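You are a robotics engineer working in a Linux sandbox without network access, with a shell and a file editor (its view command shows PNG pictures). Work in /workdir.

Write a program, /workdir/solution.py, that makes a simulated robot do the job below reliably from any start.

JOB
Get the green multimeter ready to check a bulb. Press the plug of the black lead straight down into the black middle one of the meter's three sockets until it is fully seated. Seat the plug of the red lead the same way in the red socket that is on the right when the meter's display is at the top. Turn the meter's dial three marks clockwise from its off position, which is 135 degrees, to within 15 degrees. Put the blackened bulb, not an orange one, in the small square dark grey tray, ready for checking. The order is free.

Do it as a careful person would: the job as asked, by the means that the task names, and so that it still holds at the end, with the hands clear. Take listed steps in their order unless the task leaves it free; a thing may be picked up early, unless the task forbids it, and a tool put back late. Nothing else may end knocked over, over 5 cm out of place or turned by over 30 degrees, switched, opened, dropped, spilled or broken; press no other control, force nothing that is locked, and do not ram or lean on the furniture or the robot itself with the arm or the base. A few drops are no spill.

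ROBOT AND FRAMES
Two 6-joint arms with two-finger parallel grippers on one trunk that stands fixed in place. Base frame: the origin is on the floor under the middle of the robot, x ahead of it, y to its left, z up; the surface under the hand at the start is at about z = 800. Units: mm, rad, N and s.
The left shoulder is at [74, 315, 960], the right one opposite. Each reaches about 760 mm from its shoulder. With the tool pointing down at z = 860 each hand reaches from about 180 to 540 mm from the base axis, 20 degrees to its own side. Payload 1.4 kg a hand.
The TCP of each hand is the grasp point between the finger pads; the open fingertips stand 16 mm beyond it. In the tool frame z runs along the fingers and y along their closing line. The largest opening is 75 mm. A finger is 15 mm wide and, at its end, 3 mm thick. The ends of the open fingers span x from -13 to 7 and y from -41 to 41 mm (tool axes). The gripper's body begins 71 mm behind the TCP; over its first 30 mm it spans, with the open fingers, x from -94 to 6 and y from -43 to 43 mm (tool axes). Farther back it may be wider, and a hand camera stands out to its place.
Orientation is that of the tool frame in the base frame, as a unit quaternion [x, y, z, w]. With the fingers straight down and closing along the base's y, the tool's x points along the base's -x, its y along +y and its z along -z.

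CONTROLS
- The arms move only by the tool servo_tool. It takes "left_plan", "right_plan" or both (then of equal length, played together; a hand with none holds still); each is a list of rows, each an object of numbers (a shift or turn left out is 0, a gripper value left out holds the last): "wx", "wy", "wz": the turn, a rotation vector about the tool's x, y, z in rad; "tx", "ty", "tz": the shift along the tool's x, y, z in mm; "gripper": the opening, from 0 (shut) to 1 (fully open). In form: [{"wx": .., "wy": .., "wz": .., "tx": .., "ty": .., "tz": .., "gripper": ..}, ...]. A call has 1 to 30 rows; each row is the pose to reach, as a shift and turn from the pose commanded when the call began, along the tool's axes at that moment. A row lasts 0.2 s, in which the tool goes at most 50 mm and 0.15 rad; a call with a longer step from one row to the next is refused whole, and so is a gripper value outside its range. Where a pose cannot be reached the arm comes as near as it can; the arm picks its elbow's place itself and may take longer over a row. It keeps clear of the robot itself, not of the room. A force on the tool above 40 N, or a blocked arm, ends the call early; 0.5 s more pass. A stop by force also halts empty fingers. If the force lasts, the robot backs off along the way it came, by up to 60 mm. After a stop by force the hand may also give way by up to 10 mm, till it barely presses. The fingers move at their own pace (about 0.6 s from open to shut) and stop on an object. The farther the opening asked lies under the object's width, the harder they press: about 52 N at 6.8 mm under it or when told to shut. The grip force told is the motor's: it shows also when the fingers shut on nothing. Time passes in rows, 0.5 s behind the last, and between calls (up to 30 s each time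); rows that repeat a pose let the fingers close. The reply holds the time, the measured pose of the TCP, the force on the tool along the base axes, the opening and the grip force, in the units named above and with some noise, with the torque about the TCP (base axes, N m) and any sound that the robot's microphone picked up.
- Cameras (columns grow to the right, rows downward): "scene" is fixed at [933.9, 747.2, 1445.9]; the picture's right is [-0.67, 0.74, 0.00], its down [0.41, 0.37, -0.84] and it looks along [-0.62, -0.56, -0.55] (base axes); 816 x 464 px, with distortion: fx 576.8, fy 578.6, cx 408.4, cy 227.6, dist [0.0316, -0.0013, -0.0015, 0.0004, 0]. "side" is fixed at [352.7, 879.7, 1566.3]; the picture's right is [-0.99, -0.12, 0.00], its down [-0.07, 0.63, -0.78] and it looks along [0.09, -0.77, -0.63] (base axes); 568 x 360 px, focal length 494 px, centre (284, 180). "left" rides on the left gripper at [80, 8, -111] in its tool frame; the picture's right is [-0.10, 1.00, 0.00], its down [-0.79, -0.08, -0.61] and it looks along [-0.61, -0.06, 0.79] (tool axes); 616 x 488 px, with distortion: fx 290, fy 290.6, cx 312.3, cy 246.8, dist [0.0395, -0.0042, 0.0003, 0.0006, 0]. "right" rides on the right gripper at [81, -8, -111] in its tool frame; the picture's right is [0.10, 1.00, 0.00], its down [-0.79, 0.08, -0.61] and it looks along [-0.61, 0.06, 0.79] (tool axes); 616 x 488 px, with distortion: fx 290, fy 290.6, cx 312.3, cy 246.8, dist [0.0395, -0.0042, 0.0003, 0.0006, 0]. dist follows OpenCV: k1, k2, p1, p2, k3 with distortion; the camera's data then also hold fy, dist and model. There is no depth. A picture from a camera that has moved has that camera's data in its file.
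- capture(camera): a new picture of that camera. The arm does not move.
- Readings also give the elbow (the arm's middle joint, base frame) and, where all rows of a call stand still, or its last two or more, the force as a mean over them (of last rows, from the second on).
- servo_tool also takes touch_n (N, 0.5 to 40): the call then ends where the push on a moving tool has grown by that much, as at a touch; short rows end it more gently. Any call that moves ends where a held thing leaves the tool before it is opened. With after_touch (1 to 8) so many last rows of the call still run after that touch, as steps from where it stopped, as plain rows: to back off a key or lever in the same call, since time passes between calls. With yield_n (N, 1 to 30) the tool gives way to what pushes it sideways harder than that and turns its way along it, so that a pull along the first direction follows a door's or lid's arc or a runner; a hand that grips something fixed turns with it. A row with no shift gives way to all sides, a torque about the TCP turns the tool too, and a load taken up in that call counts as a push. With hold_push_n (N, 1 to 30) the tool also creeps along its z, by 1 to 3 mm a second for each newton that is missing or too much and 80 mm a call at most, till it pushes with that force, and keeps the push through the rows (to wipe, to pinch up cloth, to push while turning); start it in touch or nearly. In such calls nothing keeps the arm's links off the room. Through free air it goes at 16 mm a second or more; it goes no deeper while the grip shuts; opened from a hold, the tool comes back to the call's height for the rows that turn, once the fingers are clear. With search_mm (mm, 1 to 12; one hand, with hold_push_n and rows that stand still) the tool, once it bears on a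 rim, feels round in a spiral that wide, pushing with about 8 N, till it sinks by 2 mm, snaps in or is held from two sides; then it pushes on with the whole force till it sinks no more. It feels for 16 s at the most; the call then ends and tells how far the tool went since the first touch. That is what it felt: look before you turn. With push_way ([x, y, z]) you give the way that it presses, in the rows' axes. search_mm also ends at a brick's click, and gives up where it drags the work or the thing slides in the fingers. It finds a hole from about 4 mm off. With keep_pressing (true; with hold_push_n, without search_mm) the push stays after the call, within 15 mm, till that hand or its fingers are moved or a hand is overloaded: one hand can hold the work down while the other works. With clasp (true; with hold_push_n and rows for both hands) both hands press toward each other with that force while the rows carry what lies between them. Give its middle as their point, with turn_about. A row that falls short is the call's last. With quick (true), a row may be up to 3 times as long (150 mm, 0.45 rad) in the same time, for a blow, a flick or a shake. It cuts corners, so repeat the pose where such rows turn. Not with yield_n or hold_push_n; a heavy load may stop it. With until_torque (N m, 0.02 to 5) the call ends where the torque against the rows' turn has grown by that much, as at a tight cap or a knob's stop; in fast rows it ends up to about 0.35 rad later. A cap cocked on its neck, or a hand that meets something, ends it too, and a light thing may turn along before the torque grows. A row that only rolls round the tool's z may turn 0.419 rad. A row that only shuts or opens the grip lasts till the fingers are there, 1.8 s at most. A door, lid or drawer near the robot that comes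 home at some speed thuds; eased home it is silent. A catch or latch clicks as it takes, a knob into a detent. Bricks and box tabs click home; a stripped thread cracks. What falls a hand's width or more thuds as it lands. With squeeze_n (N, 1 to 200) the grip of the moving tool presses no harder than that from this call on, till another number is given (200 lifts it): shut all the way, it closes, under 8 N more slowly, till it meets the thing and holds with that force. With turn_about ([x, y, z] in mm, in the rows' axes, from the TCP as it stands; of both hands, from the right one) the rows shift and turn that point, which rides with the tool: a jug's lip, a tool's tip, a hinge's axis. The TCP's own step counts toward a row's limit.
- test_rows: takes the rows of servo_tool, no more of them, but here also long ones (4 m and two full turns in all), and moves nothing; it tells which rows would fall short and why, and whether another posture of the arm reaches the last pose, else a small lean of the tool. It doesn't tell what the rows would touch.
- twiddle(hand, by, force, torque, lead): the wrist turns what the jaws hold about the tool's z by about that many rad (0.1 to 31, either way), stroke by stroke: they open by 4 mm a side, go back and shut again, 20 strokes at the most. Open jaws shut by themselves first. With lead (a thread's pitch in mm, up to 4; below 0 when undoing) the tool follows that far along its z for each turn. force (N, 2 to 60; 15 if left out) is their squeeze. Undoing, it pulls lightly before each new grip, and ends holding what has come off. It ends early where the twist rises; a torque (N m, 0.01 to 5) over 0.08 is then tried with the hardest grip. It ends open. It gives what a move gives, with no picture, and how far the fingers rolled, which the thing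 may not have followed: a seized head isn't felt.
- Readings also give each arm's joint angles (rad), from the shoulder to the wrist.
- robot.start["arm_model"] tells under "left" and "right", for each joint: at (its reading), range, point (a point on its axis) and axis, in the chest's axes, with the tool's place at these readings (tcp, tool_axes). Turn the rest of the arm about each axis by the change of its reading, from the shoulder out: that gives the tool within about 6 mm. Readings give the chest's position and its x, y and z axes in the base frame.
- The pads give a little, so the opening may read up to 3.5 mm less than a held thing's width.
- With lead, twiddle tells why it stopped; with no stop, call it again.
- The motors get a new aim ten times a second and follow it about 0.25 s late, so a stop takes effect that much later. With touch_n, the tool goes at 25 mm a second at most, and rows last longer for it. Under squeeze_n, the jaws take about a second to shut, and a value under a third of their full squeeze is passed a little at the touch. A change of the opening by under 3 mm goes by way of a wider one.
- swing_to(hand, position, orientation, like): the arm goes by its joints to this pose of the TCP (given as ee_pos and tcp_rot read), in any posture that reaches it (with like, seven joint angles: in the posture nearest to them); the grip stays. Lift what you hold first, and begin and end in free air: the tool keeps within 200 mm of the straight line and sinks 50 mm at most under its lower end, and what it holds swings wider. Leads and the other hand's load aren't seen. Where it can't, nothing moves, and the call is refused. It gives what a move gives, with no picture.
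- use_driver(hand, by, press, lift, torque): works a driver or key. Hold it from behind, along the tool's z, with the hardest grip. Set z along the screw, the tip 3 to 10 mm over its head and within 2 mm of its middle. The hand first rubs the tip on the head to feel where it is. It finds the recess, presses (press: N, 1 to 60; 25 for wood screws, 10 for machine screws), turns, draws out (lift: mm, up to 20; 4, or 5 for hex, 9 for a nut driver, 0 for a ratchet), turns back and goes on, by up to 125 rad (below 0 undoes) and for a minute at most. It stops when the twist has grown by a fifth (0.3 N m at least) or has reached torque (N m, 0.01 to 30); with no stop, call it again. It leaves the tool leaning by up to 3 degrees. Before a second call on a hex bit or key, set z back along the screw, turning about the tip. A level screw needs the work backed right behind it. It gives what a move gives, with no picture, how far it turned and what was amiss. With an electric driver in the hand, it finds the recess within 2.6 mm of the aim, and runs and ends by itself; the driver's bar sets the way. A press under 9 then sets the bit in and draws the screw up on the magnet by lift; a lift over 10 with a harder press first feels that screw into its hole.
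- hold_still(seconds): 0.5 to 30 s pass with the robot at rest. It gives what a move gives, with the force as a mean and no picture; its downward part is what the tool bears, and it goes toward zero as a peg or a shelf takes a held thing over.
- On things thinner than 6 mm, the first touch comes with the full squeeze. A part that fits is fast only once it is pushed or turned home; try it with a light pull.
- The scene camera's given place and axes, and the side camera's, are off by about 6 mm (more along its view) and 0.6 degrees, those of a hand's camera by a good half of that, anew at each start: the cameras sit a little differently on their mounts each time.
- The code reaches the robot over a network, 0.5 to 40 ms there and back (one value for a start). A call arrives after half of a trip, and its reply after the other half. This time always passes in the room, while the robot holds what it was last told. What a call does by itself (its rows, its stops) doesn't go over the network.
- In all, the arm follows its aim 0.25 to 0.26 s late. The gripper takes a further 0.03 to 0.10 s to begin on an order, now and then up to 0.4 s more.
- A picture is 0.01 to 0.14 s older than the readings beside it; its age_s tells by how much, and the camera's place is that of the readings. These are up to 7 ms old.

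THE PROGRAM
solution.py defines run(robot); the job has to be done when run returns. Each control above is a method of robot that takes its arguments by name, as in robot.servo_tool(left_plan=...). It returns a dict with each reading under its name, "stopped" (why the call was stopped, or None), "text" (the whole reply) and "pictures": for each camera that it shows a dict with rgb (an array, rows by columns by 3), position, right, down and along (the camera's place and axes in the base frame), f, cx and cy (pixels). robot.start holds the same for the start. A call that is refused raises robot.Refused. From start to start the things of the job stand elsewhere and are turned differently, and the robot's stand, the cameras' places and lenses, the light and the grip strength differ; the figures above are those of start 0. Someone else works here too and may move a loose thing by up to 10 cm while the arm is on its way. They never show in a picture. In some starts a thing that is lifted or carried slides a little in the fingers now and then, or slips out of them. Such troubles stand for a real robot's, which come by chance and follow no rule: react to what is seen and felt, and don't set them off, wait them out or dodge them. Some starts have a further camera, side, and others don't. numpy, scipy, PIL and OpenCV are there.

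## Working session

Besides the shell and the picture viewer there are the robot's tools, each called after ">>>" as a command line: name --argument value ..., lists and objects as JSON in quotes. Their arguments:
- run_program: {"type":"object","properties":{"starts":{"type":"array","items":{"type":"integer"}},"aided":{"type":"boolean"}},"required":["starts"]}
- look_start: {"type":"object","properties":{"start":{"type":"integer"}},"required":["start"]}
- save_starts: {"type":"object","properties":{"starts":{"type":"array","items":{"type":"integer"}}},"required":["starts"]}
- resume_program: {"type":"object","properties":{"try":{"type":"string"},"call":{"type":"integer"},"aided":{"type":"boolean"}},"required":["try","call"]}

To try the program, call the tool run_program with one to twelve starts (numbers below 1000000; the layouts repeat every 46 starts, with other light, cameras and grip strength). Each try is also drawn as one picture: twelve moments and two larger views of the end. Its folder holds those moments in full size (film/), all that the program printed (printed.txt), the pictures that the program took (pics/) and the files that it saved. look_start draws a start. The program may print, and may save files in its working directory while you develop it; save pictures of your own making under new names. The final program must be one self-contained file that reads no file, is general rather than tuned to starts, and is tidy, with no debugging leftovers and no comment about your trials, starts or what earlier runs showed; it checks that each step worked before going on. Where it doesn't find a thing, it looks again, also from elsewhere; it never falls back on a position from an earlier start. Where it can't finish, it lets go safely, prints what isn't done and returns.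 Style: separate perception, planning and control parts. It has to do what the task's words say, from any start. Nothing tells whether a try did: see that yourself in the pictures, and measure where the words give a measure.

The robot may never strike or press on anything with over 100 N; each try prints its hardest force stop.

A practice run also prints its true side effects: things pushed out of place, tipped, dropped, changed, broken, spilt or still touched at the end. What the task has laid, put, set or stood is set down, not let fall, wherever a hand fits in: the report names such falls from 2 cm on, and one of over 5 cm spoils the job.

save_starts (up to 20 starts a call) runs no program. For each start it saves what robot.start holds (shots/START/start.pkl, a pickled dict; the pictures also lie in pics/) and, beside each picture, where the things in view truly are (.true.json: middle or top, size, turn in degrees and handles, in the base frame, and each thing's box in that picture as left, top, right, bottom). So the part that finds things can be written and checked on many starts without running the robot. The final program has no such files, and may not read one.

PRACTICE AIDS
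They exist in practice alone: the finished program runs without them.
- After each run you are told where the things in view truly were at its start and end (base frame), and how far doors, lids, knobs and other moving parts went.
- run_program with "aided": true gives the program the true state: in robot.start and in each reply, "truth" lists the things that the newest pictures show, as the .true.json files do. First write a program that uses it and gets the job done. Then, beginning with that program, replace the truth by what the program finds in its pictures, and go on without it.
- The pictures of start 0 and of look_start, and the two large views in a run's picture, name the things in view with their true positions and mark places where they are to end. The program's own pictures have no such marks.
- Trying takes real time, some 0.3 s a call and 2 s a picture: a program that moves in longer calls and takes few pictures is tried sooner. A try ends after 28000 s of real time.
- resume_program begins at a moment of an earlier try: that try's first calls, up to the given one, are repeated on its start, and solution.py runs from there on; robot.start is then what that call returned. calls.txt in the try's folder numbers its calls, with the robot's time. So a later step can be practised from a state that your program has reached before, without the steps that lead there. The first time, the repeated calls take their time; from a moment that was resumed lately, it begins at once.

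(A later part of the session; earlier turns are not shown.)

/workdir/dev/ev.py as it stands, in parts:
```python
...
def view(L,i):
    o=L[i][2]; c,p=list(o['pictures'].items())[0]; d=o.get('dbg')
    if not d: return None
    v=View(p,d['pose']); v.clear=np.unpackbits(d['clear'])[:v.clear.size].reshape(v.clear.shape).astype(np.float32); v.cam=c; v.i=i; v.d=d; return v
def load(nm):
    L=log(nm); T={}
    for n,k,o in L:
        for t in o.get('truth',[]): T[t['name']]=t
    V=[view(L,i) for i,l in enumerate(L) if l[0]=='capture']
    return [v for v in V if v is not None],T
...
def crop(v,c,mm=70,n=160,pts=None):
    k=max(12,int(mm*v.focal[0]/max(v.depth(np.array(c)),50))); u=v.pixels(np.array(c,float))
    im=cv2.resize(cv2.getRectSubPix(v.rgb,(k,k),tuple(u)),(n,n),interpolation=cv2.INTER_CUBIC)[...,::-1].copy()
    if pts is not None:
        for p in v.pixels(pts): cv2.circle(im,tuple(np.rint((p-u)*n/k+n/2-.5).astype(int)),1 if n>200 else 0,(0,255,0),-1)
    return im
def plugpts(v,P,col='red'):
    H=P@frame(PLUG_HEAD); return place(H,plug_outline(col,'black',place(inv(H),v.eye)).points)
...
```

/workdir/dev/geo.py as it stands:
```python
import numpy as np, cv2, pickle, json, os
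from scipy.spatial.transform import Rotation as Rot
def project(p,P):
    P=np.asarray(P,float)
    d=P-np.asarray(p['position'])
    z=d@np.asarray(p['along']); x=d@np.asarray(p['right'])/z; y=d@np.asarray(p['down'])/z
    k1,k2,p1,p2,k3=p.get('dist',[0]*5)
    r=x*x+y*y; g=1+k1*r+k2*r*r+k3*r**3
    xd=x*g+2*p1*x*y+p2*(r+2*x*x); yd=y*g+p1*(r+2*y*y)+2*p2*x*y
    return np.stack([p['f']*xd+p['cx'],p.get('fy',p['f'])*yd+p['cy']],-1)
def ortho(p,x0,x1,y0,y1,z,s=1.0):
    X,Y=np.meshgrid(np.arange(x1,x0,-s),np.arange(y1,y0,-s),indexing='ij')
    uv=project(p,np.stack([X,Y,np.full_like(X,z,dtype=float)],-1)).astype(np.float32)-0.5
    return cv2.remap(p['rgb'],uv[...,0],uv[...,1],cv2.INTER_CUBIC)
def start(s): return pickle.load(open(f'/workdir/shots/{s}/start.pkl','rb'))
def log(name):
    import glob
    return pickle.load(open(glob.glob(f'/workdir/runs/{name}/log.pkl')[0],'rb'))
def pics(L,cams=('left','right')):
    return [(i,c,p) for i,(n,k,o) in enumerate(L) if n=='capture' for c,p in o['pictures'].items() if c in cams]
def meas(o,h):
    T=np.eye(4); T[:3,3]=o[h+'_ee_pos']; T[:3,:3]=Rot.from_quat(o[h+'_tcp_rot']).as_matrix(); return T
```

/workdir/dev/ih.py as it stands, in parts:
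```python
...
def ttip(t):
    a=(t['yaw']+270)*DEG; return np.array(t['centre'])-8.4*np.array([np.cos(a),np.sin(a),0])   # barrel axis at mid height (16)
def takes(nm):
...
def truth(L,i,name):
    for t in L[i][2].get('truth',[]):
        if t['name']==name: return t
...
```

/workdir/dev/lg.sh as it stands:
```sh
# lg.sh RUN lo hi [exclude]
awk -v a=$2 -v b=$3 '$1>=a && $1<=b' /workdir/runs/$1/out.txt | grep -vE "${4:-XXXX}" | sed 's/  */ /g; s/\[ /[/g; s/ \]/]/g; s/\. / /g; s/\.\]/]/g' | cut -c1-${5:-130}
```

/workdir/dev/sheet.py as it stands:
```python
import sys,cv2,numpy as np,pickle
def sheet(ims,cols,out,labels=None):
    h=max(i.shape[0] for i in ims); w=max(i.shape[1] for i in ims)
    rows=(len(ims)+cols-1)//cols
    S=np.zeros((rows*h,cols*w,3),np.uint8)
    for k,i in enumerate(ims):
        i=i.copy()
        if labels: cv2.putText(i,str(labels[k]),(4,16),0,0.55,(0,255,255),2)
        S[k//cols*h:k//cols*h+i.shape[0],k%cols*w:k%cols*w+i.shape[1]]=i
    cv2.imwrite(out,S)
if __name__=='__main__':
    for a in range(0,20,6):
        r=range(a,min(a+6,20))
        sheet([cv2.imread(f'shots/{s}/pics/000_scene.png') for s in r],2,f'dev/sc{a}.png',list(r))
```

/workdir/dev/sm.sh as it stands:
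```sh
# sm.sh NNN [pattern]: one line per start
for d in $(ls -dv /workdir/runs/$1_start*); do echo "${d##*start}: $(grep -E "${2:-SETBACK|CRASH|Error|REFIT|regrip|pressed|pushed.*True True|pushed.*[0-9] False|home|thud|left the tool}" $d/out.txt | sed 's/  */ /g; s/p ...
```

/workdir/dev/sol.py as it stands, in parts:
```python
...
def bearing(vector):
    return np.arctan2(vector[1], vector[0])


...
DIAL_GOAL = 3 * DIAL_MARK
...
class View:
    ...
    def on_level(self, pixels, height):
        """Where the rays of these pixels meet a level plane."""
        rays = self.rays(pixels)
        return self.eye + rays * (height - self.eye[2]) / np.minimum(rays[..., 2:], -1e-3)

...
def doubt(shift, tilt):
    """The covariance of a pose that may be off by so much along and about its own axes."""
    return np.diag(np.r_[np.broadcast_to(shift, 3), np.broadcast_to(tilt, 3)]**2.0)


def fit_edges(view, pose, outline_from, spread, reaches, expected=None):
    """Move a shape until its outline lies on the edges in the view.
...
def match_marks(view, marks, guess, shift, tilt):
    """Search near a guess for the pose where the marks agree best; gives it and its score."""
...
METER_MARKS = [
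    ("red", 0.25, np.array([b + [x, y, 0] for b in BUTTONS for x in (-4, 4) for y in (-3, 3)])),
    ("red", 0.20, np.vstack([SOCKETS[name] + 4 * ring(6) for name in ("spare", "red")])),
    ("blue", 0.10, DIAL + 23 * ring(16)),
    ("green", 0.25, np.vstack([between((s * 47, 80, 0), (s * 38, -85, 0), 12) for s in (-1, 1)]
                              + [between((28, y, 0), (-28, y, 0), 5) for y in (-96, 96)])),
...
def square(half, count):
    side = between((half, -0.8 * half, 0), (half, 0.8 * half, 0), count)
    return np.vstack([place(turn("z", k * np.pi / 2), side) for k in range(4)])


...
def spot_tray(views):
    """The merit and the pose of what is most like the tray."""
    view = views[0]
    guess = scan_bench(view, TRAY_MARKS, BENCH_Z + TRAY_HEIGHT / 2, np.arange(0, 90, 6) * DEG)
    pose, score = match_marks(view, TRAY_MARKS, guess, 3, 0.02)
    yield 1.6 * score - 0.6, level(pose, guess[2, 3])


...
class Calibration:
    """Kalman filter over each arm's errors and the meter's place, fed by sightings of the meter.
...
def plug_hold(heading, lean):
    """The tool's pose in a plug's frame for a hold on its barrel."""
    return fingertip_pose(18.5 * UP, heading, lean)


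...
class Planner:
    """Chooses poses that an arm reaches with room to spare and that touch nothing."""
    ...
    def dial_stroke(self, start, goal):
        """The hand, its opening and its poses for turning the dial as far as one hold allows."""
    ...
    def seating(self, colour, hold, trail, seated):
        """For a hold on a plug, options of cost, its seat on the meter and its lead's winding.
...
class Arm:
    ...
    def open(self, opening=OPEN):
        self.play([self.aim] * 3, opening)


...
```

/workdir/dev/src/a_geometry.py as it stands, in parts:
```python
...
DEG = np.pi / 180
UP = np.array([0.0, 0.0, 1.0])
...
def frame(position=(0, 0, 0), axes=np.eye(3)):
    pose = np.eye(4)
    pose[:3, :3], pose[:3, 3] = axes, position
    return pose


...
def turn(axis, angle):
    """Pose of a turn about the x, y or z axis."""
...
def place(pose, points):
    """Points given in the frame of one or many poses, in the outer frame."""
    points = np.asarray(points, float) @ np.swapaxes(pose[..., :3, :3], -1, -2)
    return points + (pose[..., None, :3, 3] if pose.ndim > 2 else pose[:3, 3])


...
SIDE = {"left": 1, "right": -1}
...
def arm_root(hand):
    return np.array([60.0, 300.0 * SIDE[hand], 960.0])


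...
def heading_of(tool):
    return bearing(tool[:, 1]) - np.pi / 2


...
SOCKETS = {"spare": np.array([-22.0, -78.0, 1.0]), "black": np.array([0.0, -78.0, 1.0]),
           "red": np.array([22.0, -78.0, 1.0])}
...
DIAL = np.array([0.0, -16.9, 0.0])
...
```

```bash
cd /workdir/dev; sh lg.sh 013_start57 104 112 "meter fit"; cat > ih2.py <<'E'
# dataset of held-plug views with true in-hand position of the barrel's middle
from ih import *
D=[]
for d in sorted(sum((glob.glob(f'../runs/{r}_start*') for r in sys.argv[1:]),[])):
    nm=d.split('/')[-1]; L,res=takes(nm)
    for g in res:
        if not g['press']: continue
        fs=[i for i in range(g['at']+1,g['grip']) if 'plug' in L[i][2].get('dbg',{})]
        hs=[i for i in range(g['grip'],g['press'][0]) if 'plug' in L[i][2].get('dbg',{})]
        col=L[fs[-1]][2]['dbg']['colour']; E=[]
        for j in hs[1:]:
            dj=L[j][2]['dbg']; tp,tm=truth(L,j,col+' lead plug'),truth(L,j,'green multimeter')
            if tp and tm and dj['seen'] is not None and tm['tilt']==0:
                M=frame((*tm['centre'][:2],838))@turn('z',tm['yaw']*DEG); E.append(place(dj['seen']@inv(M),ttip(tp)))
        if len(E)<2: continue
        d1=L[hs[0]][2]['dbg']
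        D.append(dict(nm=nm,g=g,col=col,true=np.mean(E,0),sd=np.std(E,0),first=inv(d1['tool'])@d1['expected'],pre=[view(L,i) for i in fs],held=[view(L,i) for i in hs]))
pickle.dump(D,open('held.pkl','wb'))
for e in D:
    v=e['held'][-1]; T=v.d['tool']; R=(turn('z',-heading_of(T))@T)[:3,:3]; g=e['g']
    print(e['nm'][:3],e['nm'][9:],e['col'][0],g['lean'],g['trail'],(R@(e['true']-place(e['first'],16*UP))).round(1),(R@(e['true']-place(inv(T)@v.d['expected'],16*UP))).round(1))
E
python ih2.py 011 012 013 | sed 's/  */ /g; s/\[ /[/g; s/ \]/]/g; s/\. / /g; s/\.\]/]/g'
```

```text
104 follow red 0.8 54 0.75 [-3 -3.6 1.6 -1.2 -1.9 5.4]
105 settled [-0.2 -0.4 -1.6]
106 follow red 0.67 43 0.6 [1.3 1.4 -1.3 1.1 -0 -0.6]
107 settled [-0.8 0.2 -0.6]
108 follow red 0.77 49 0.7 [-0.9 -0.2 0.1 1.2 0.2 0.4]
109 grip left 9.0 52.8
110 SETBACK the left hand lost what it carried
011 0 r 29 0 [0.8 -0.2 -0.6] [0.8 -0.2 2.1]
011 0 b 33 0 [3.3 -0.2 -1.2] [2.9 -0.2 -1.2]
011 16 r 29 0 [0.1 -0.4 0.2] [-0.2 -0.4 0.8]
011 16 b 41 0 [0.6 0 -1.1] [0.4 0 -1.3]
011 2 r 29 0 [-1.5 -0.5 0.8] [-1.2 -0.5 0.8]
011 2 b 25 0 [2 0.3 -0.2] [0.7 0.3 0.5]
011 3 r 25 0 [-0.7 -0.3 1.3] [2.5 -0.3 -0.5]
011 3 b 33 0 [2.4 0.1 -0.5] [2.9 0.1 -0.9]
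012 0 r 25 0 [1.7 0.1 -0.9] [0.3 0.1 -0.5]
012 0 b 41 -180 [4.6 0.3 -0.2] [4.1 0.3 -0]
012 1 r 13 0 [3.8 0.3 -2.5] [3.1 0.3 -2.1]
012 1 b 17 0 [1.6 -0.3 -3.2] [0.5 -0.3 -1.9]
012 12 r 37 -180 [-1.4 0 0.3] [-2.2 -0 2.7]
012 4 r 29 0 [-1 0.1 1.1] [0.3 0.1 0.6]
012 4 b 33 180 [2.4 0.5 0.3] [2.9 0.5 -0.4]
012 5 r 13 -180 [0.4 0 1.1] [2.8 0 -0.8]
012 5 b 25 0 [0.3 -0.1 0.8] [0.1 -0.1 0.7]
012 6 b 37 0 [1.2 -0.5 -0.8] [-2.4 -0.4 1.4]
012 7 r 33 0 [-1.9 0.3 0.9] [-3.6 0.2 1.9]
012 8 r 41 -180 [-0.4 0.5 1.3] [-0 0.5 1.6]
012 9 r 29 0 [0.1 -0.7 0.6] [0.5 -0.7 0.5]
012 9 b 29 0 [0.5 -0.6 -0.4] [-2.9 -0.6 2]
013 53 r 33 0 [1.1 -0.3 -0.4] [-0.3 -0.3 0.1]
013 53 b 37 180 [4.4 -1 -3.2] [6.4 -1 -2.1]
013 53 b 33 180 [2.8 -1.2 -1.7] [3.4 -1.2 -1.8]
013 53 b 33 180 [2.8 -1.1 -1] [3.6 -1.1 -1.2]
013 54 r 37 -180 [2.1 0.6 0.1] [2.1 0.6 0.4]
013 54 r 33 -180 [1.7 -0.1 1.2] [1.6 -0.1 0.7]
013 54 b 13 0 [1.7 -0.4 -0.3] [1.8 -0.4 -2.1]
013 55 b 29 0 [1.6 0.3 -0.7] [-0.8 0.3 1]
013 57 b 41 0 [-3.1 0.2 1.1] [-2.9 0.2 0.9]
013 58 r 37 -180 [1.9 -0.1 0.3] [1.5 -0.1 -0.2]
013 58 r 41 -180 [2.8 0.3 0] [1.5 0.3 0.4]
013 59 r 37 -180 [3.3 -0.1 -1.2] [3.2 -0.1 -0.6]
013 59 b 49 0 [-2.3 -0.5 -0.2] [-1.3 -0.5 -0.4]
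013 60 r 49 -180 [1.9 -0.1 1.3] [1.6 -0.1 0.8]
013 60 b 41 0 [1.6 -0.8 -0.1] [0.1 -0.8 0.4]
013 66 r 21 0 [-0.3 0.2 -1.4] [-0.8 0.2 0.9]
013 66 b 25 0 [-0.4 0.5 -0.6] [-1 0.5 1.1]
013 78 r 45 0 [-0.6 -0.2 0.5] [-0.9 -0.2 0.7]
013 78 b 45 0 [-1.7 0 -0.8] [-1.8 0 -0.3]
```

```bash
cd /workdir/dev; python - <<'E'
from ev import *
D=pickle.load(open('held.pkl','rb')); ims=[];lab=[]
for k in (9,31,33,14):
    e=D[k]
    for v in e['pre'][-3:]+e['held'][:1]:
        P=v.d['plug']; ims.append(crop(v,place(P,[0,0,18]),48,330,plugpts(v,P,e['col']))); lab.append(f"{e['nm'][9:]} {v.i}")
sheet(ims,4,'a.png',lab)
E
```

```text
(no output)
```

View /workdir/dev/a.png

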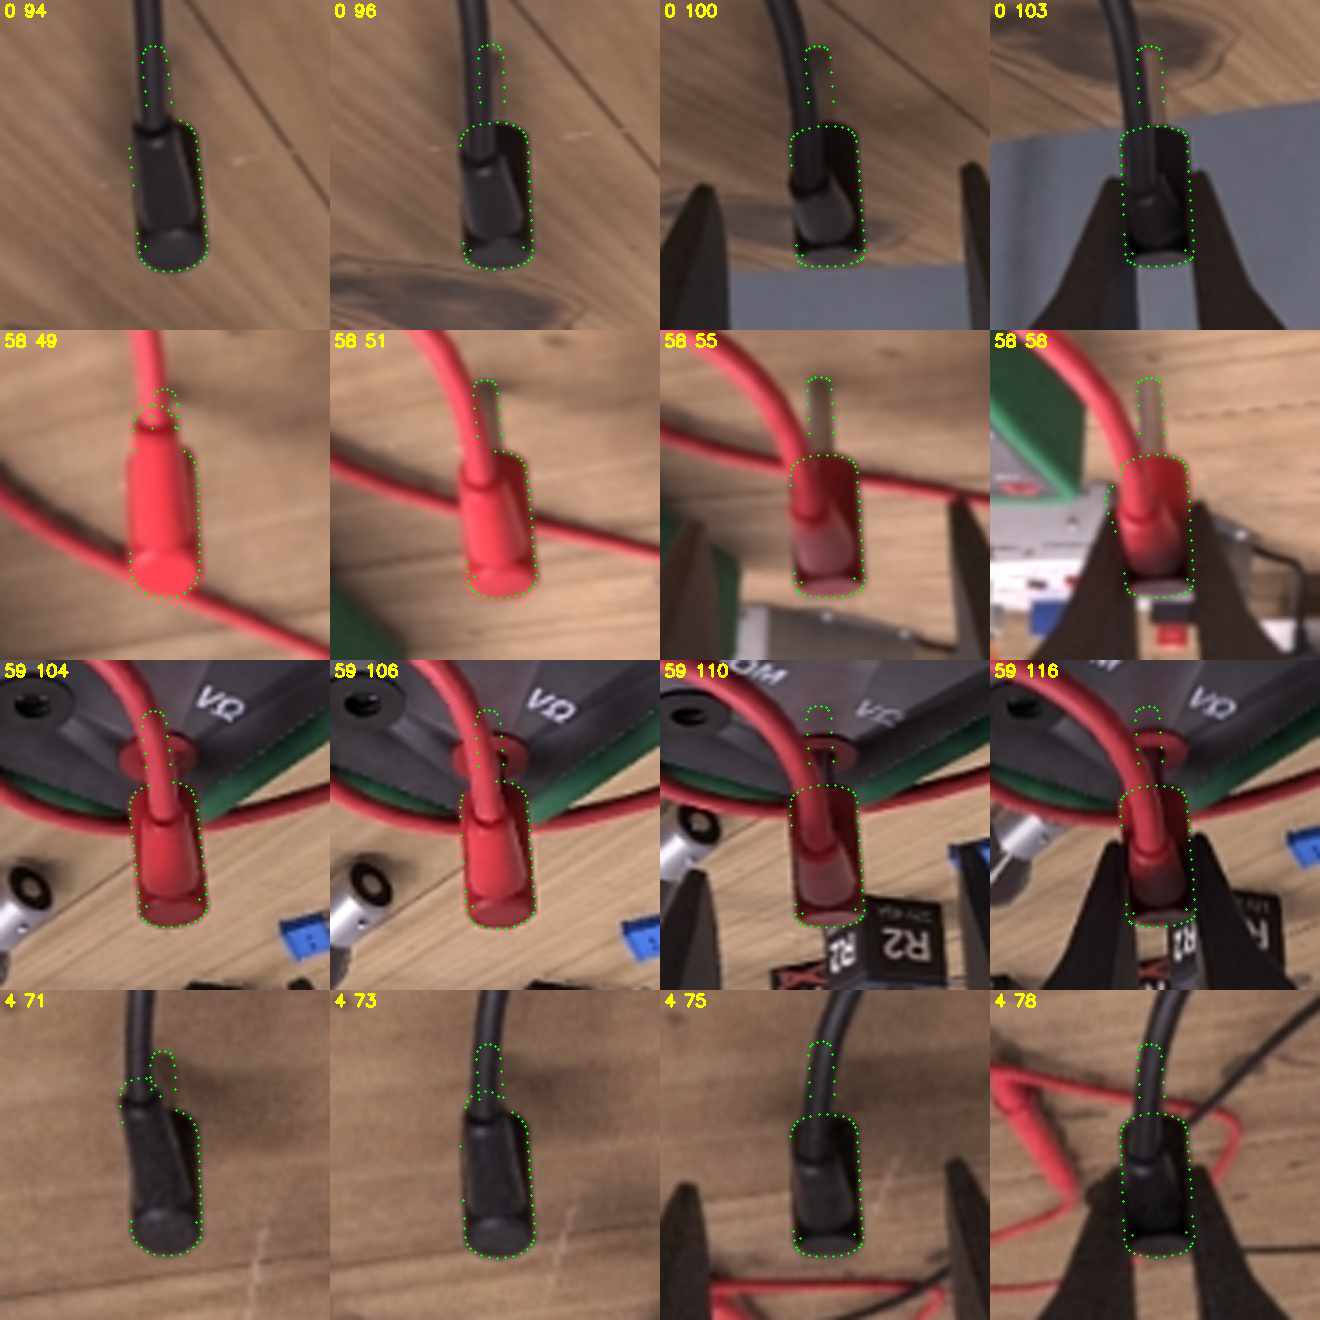

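```bash
cd /workdir/dev; python - <<'E'
from ev import *
import json
rows=[]
for s in range(36):
    T={}
    for f in glob.glob(f'/workdir/shots/{s}/pics/*.true.json'):
        j=json.load(open(f)); j=j if isinstance(j,list) else j.get('things',j)
        for t in j: T[t['name']]=t
    m=T.get('green multimeter')
    if not m: continue
    M=frame((*m['centre'][:2],838))@turn('z',m['yaw']*DEG)
    d=lambda p,h='left':round(norm((np.array(p)-arm_root(h))[:2]))
    b=[t for n,t in T.items() if 'bulb' in n and ('black' in n or 'blown' in n)]; tr=[t for n,t in T.items() if 'tray' in n]
    rows.append((max(d(place(M,SOCKETS[c])) for c in('red','black')),s,m['centre'][:2],m['yaw'],min(d(place(M,DIAL),h) for h in SIDE),[d(T[n]['centre']) for n in T if 'lead plug' in n],[d(t['centre'],'right') for t in b],[d(t['centre'],'right') for t in tr]))
for r in sorted(rows)[::-1]: print(*r)
E
```

```text
692 10 [624.0, 43.0] 89.0 635 [466, 455] [557] [443]
579 17 [488.0, 24.0] 86.0 524 [553, 517] [541] [382]
560 13 [516.0, 89.0] 2.0 510 [555, 462] [557] [444]
552 26 [481.0, 88.0] 52.0 488 [563, 523] [557] [521]
547 22 [475.0, 58.0] 93.0 495 [667, 507] [557] [403]
541 34 [534.0, 7.0] -63.0 548 [487, 522] [589] [402]
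532 11 [463.0, 31.0] -17.0 490 [411, 477] [493] [348]
527 30 [544.0, -34.0] -102.0 540 [560, 472] [541] [409]
491 18 [444.0, 97.0] -3.0 442 [621, 490] [541] [446]
450 2 [429.0, 147.0] -4.0 405 [398, 469] [510] [316]
423 16 [465.0, 57.0] -88.0 458 [540, 527] [510] [358]
387 3 [445.0, 82.0] -92.0 428 [405, 518] [493] [399]
```

```bash
cd /workdir/dev; python - <<'E'
from ev import *
M=pickle.load(open('meters.pkl','rb'))
rows=[]
for s,m in M.items():
    m=m if isinstance(m,np.ndarray) else m[0]
    d=lambda p,h='left':round(norm((np.array(p)-arm_root(h))[:2]))
    rows.append((max(d(place(m,SOCKETS[c])) for c in('red','black')),s,*m[:2,3].round().astype(int),round(bearing(m[:,0])/DEG),min(d(place(m,DIAL),h) for h in SIDE)))
print('; '.join(' '.join(map(str,r)) for r in sorted(rows)[::-1]))
E
python - <<'E'
import sys; sys.path.insert(0,'/workdir/dev')
from sol import *
# reach of the planner against distance
cal=Calibration(); pl=Planner(cal)
for x in (624,604,584,564):
    cal.state[18:]=x,43,89*DEG
    try: r=pl.dial_stroke(0,DIAL_GOAL); a=(r[0],r[1],len(r[2]))
    except Setback as e: a=e
    try: r=pl.dial_stroke(90*DEG,DIAL_GOAL); b=(r[0],r[1],len(r[2]))
    except Setback as e: b=e
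    print(x,a,b,[(l,round(min(c for c,_,_ in pl.seating('red',plug_hold(0,l*DEG),0,[])),1)) for l in (37,41,45,49,53,57)])
E
```

```text
694 10 626 44 89 637; 679 20 712 -64 -103 679; 636 32 562 45 86 579; 633 14 524 -22 86 554; 598 6 496 2 7 523; 596 28 448 -38 39 470; 583 17 492 22 86 528; 581 12 485 28 71 521; 572 13 527 85 2 522; 550 22 483 67 93 497; 549 26 471 75 52 486; 539 34 539 17 -63 548; 536 11 465 28 -17 493; 532 7 460 30 -16 488; 531 8 448 59 17 470; 530 30 549 -34 -103 544; 525 19 385 -17 73 440; 517 27 467 -43 -71 465; 515 31 525 7 -77 538; 514 0 451 114 42 449; 491 23 513 11 -88 524; 482 1 429 -88 -107 414; 480 18 445 115 -4 433; 479 15 510 0 -101 525; 475 33 439 -57 -97 437; 472 9 517 50 -85 507; 461 25 478 10 -90 495; 454 5 479 22 -90 489; 451 24 476 5 -162 497; 451 2 428 145 -3 406; 434 4 439 -27 -114 458; 418 16 464 64 -88 453; 413 21 455 41 -160 459; 394 3 454 81 -92 435; 333 35 382 70 -159 382
624 ('left', 60, 4) ('left', 28, 4) [(37, np.float64(inf)), (41, np.float64(inf)), (45, np.float64(inf)), (49, np.float64(inf)), (53, np.float64(2.7)), (57, np.float64(2.7))]
604 ('left', 60, 4) ('left', 28, 4) [(37, np.float64(inf)), (41, np.float64(inf)), (45, np.float64(inf)), (49, np.float64(1.9)), (53, np.float64(1.9)), (57, np.float64(2.6))]
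584 ('left', 60, 4) ('left', 28, 4) [(37, np.float64(inf)), (41, np.float64(inf)), (45, np.float64(1.7)), (49, np.float64(1.4)), (53, np.float64(1.7)), (57, np.float64(2.4))]
564 ('left', 60, 4) ('left', 28, 4) [(37, np.float64(inf)), (41, np.float64(1.6)), (45, np.float64(1.3)), (49, np.float64(1.2)), (53, np.float64(1.5)), (57, np.float64(2.4))]
```

```bash
cd /workdir/dev; sh sm.sh 013 "spot_bulb|spot_tray|bulb grasp|tray shows|grip right" | sed 's/spot_//g; s/ 1 0/ 0/g; s/\. / /g' | python -c "
import sys,re
for l in sys.stdin: print(re.sub(r'(\[[-\d]+ [-\d]+)[^\]]*\]( [-\d.]+)?( \[[^\];]*\]?)?',r'\1]\2',l)[:420].strip())"; python - <<'E'
from ev import *
ims=[];lab=[]
for s in (53,54,55,57,58,59,60,66,78):
    V,T=load('013_start%d'%s); v=[v for v in V if v.cam=='right'][-1]
    c=v.on_level(np.array([308.,120]),810); m,tr=next(spot_tray([v]))
    ims.append(crop(v,tr[:3,3],160,260,place(tr,square(55,8)))); lab.append(f'{s} {v.i} {m:.2f}')
V,T=load('013_start52')
for v in V:
    if v.i in range(138,148): ims.append(cv2.resize(v.rgb[20:380,130:490,::-1],(260,260))); lab.append(f'52 {v.i}')
sheet(ims[:12],6,'a.png',lab)
E
```

```text
52: 34 grip right 7.6 39.2;121 tray 0.63 [503 -41];125 tray 0.7 [498 1];126 tray 1 1.0 [397 -213];128 tray 0.95 [408 -211];129 bulb 0.53 [534 -153] 0.35;130 bulb 0.74 [530 -166] 0.44;132 bulb 0.78 [528 -170] 0.36;134 bulb 0.73 [526 -170] 0.49;136 bulb 0.64 [527 -171] 0.46;138 bulb 0.86 [528 -173] 0.42;140 bulb 0.84 [528 -171] 0.39;142 bulb 0.51 [639 388] 0.21;142 bulb grasp lean 13 heading 0;145 bulb 0.47 [525 -173]
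53: 34 grip right 7.8 31.2;620 tray 1 1.0 [478 -237];624 tray 1 1.0 [499 -231];625 bulb 0.82 [583 -168] 0.42;627 bulb 0.94 [597 -157] 0.4;627 bulb grasp lean 20 heading 0;630 bulb 0.83 [598 -156] 0.38;632 bulb 0.74 [597 -157] 0.32;635 grip right 23.9 13.8;639 tray shows True 23.9;
54: 171 tray 0.99 [416 -283];173 tray 0.92 [424 -276];174 bulb 0.84 [584 -214] 0.34;176 bulb 0.93 [581 -216] 0.31;176 bulb grasp lean 10 heading -180;179 bulb 0.93 [583 -215] 0.35;181 bulb 0.95 [582 -213] 0.53;184 grip right 24.1 13.4;188 tray shows True 24.1;
55: 20 grip right 7.8 29.1;126 tray 0.68 [572 50];130 tray 0.72 [606 70];131 tray 0.84 [365 -189];133 tray 0.85 [364 -177];134 bulb 0.86 [538 -103] 0.39;136 bulb 0.92 [527 -108] 0.44;136 bulb grasp lean 10 heading 0;140 bulb 0.73 [528 -109] 0.58;144 bulb 0.63 [528 -110] 0.33;147 grip right 23.9 10.7;151 tray shows True 23.9;
57: 36 grip right 7.9 39.6;373 tray 0.71 [401 -188];375 tray 0.88 [400 -197];376 bulb 0.72 [543 -145] 0.46;378 bulb 0.89 [533 -174] 0.32;378 bulb grasp lean 10 heading 0;381 bulb 0.75 [532 -174] 0.35;383 bulb 0.66 [533 -173] 0.27;386 grip right 24.0 13.8;390 tray shows True 24.0;
58: 18 grip right 7.8 39.4;194 tray 1 1.0 [340 -195];196 tray 0.98 [363 -185];197 bulb 0.8 [474 -108] 0.45;199 bulb 0.95 [483 -99] 0.47;199 bulb grasp lean 10 heading 0;202 bulb 0.77 [483 -98] 0.31;204 bulb 0.6 [483 -98] 0.29;207 grip right 24.0 11.8;211 tray shows True 24.0;
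59: 37 grip right 7.8 41.9;236 tray 1 1.0 [478 -150];238 tray 1 1.0 [496 -129];239 bulb 0.76 [584 -118] 0.49;241 bulb 0.95 [595 -99] 0.33;241 bulb grasp lean 20 heading -180;245 bulb 0.95 [594 -96] 0.32;247 bulb 0.91 [594 -95] 0.39;250 grip right 23.9 13.9;254 tray shows True 23.9;
60: 18 grip right 7.8 29.9;373 tray 0.61 [510 -5];375 tray 0.69 [523 24];376 tray 1 1.0 [400 -216];378 tray 0.98 [421 -210];379 bulb 0.92 [533 -204] 0.47;381 bulb 0.95 [538 -203] 0.38;381 bulb grasp lean 10 heading 0;384 bulb 0.75 [541 -199] 0.36;386 bulb 0.62 [541 -199] 0.23;389 grip right 23.9 14.0;393 tray shows True 23.9;
66: 96 tray 1 1.0 [322 -168];98 tray 0.93 [326 -145];99 bulb 0.83 [488 -117] 0.46;101 bulb 0.96 [478 -110] 0.32;101 bulb grasp lean 10 heading 0;104 bulb 0.8 [476 -109] 0.52;106 bulb 0.69 [476 -108] 0.41;109 grip right 24.0 14.4;113 tray shows True 24.0;
78: 45 grip right 7.6 39.1;159 tray 0.65 [282 236];163 tray 0.27 [265 334];165 tray 0.24 [264 469];167 tray 0.32 [268 520];169 tray 0.27 [269 520];170 tray 0.86 [365 -169];172 tray 0.92 [369 -167];173 bulb 0.71 [553 -78] 0.59;175 bulb 0.92 [525 -110] 0.45;175 bulb grasp lean 10 heading 0;180 bulb 0.81 [524 -114] 0.39;184 bulb 0.7 [525 -114] 0.3;189 grip right 24.1 12.8;193 tray shows True 24.1;
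```

View /workdir/dev/a.png

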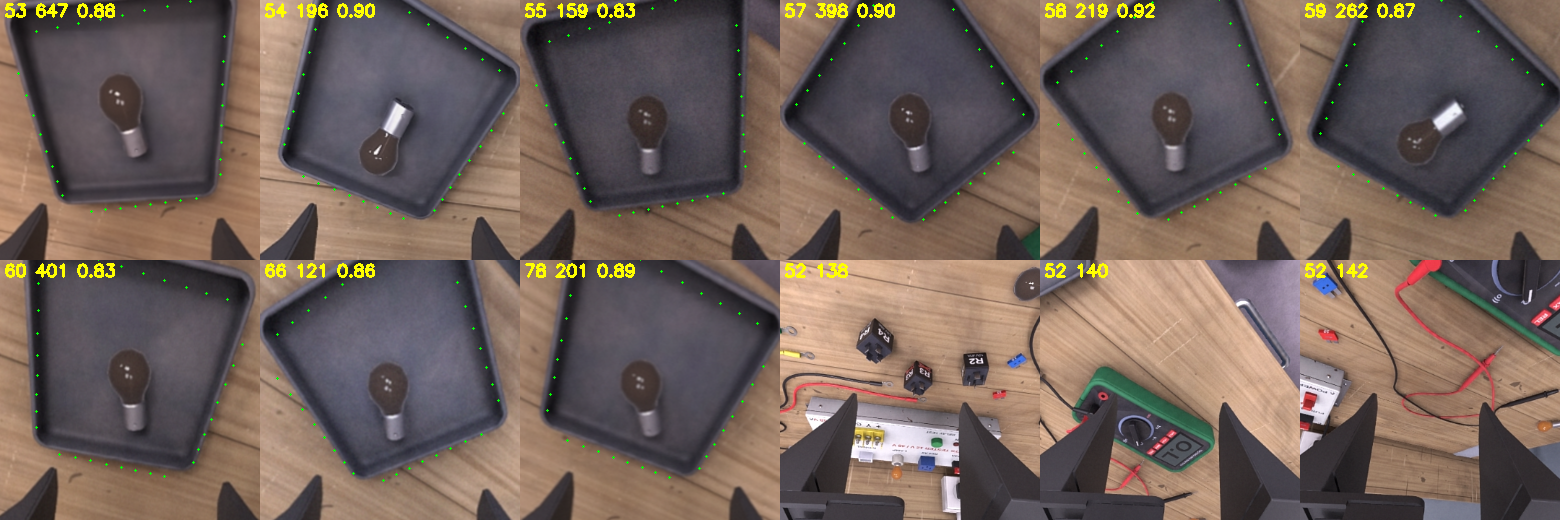

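```bash
cd /workdir/dev; cat > t.py <<'E'
from ev import *
import sol
rng=np.random.default_rng(0)
def fm(view,guess,shift=5,tilt=.03):
    rough,_=match_marks(view,METER_MARKS,guess,shift,tilt)
    return max((fit_edges(view,s,meter_outline,doubt(shift,tilt),(6,4,3,2,2),guess) for s in(rough,guess)),key=lambda f:f.matched)
D=pickle.load(open('held.pkl','rb')); good=[];bad=[]
for e in D:
    v=e['held'][-1]; M=v.d['meter']; f=fm(v,M); good.append((f.matched,round(f.share,2),e['g']['lean']))
    for k in range(6):
        a=rng.uniform(0,6.3); d=rng.uniform(25,100); G=frame((d*np.cos(a),d*np.sin(a),0))@M
        f=fm(v,G)
        if norm((f.pose-M)[:3,3])>8: bad.append((f.matched,round(f.share,2)))
print(sorted(good)[:12]); print(sorted(good,key=lambda g:g[1])[:8]); print(sorted(bad)[-8:]); print(sorted([b for b in bad if b[0]>15],key=lambda g:g[1])[-8:])
E
python t.py | sed 's/np.float64//g'
```

```text
[(49, (0.64), 33), (52, (0.66), 37), (53, (0.62), 13), (54, (0.67), 33), (54, (0.68), 33), (56, (0.69), 33), (56, (0.75), 25), (58, (0.74), 37), (61, (0.82), 37), (63, (0.8), 37), (67, (0.77), 17), (70, (0.77), 41)]
[(53, (0.62), 13), (49, (0.64), 33), (119, (0.65), 33), (52, (0.66), 37), (54, (0.67), 33), (54, (0.68), 33), (117, (0.69), 41), (56, (0.69), 33)]
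[(49, (0.27)), (51, (0.4)), (54, (0.28)), (54, (0.3)), (56, (0.29)), (59, (0.42)), (60, (0.34)), (91, (0.47))]
[(21, (0.34)), (37, (0.34)), (60, (0.34)), (33, (0.35)), (51, (0.4)), (47, (0.4)), (59, (0.42)), (91, (0.47))]
```

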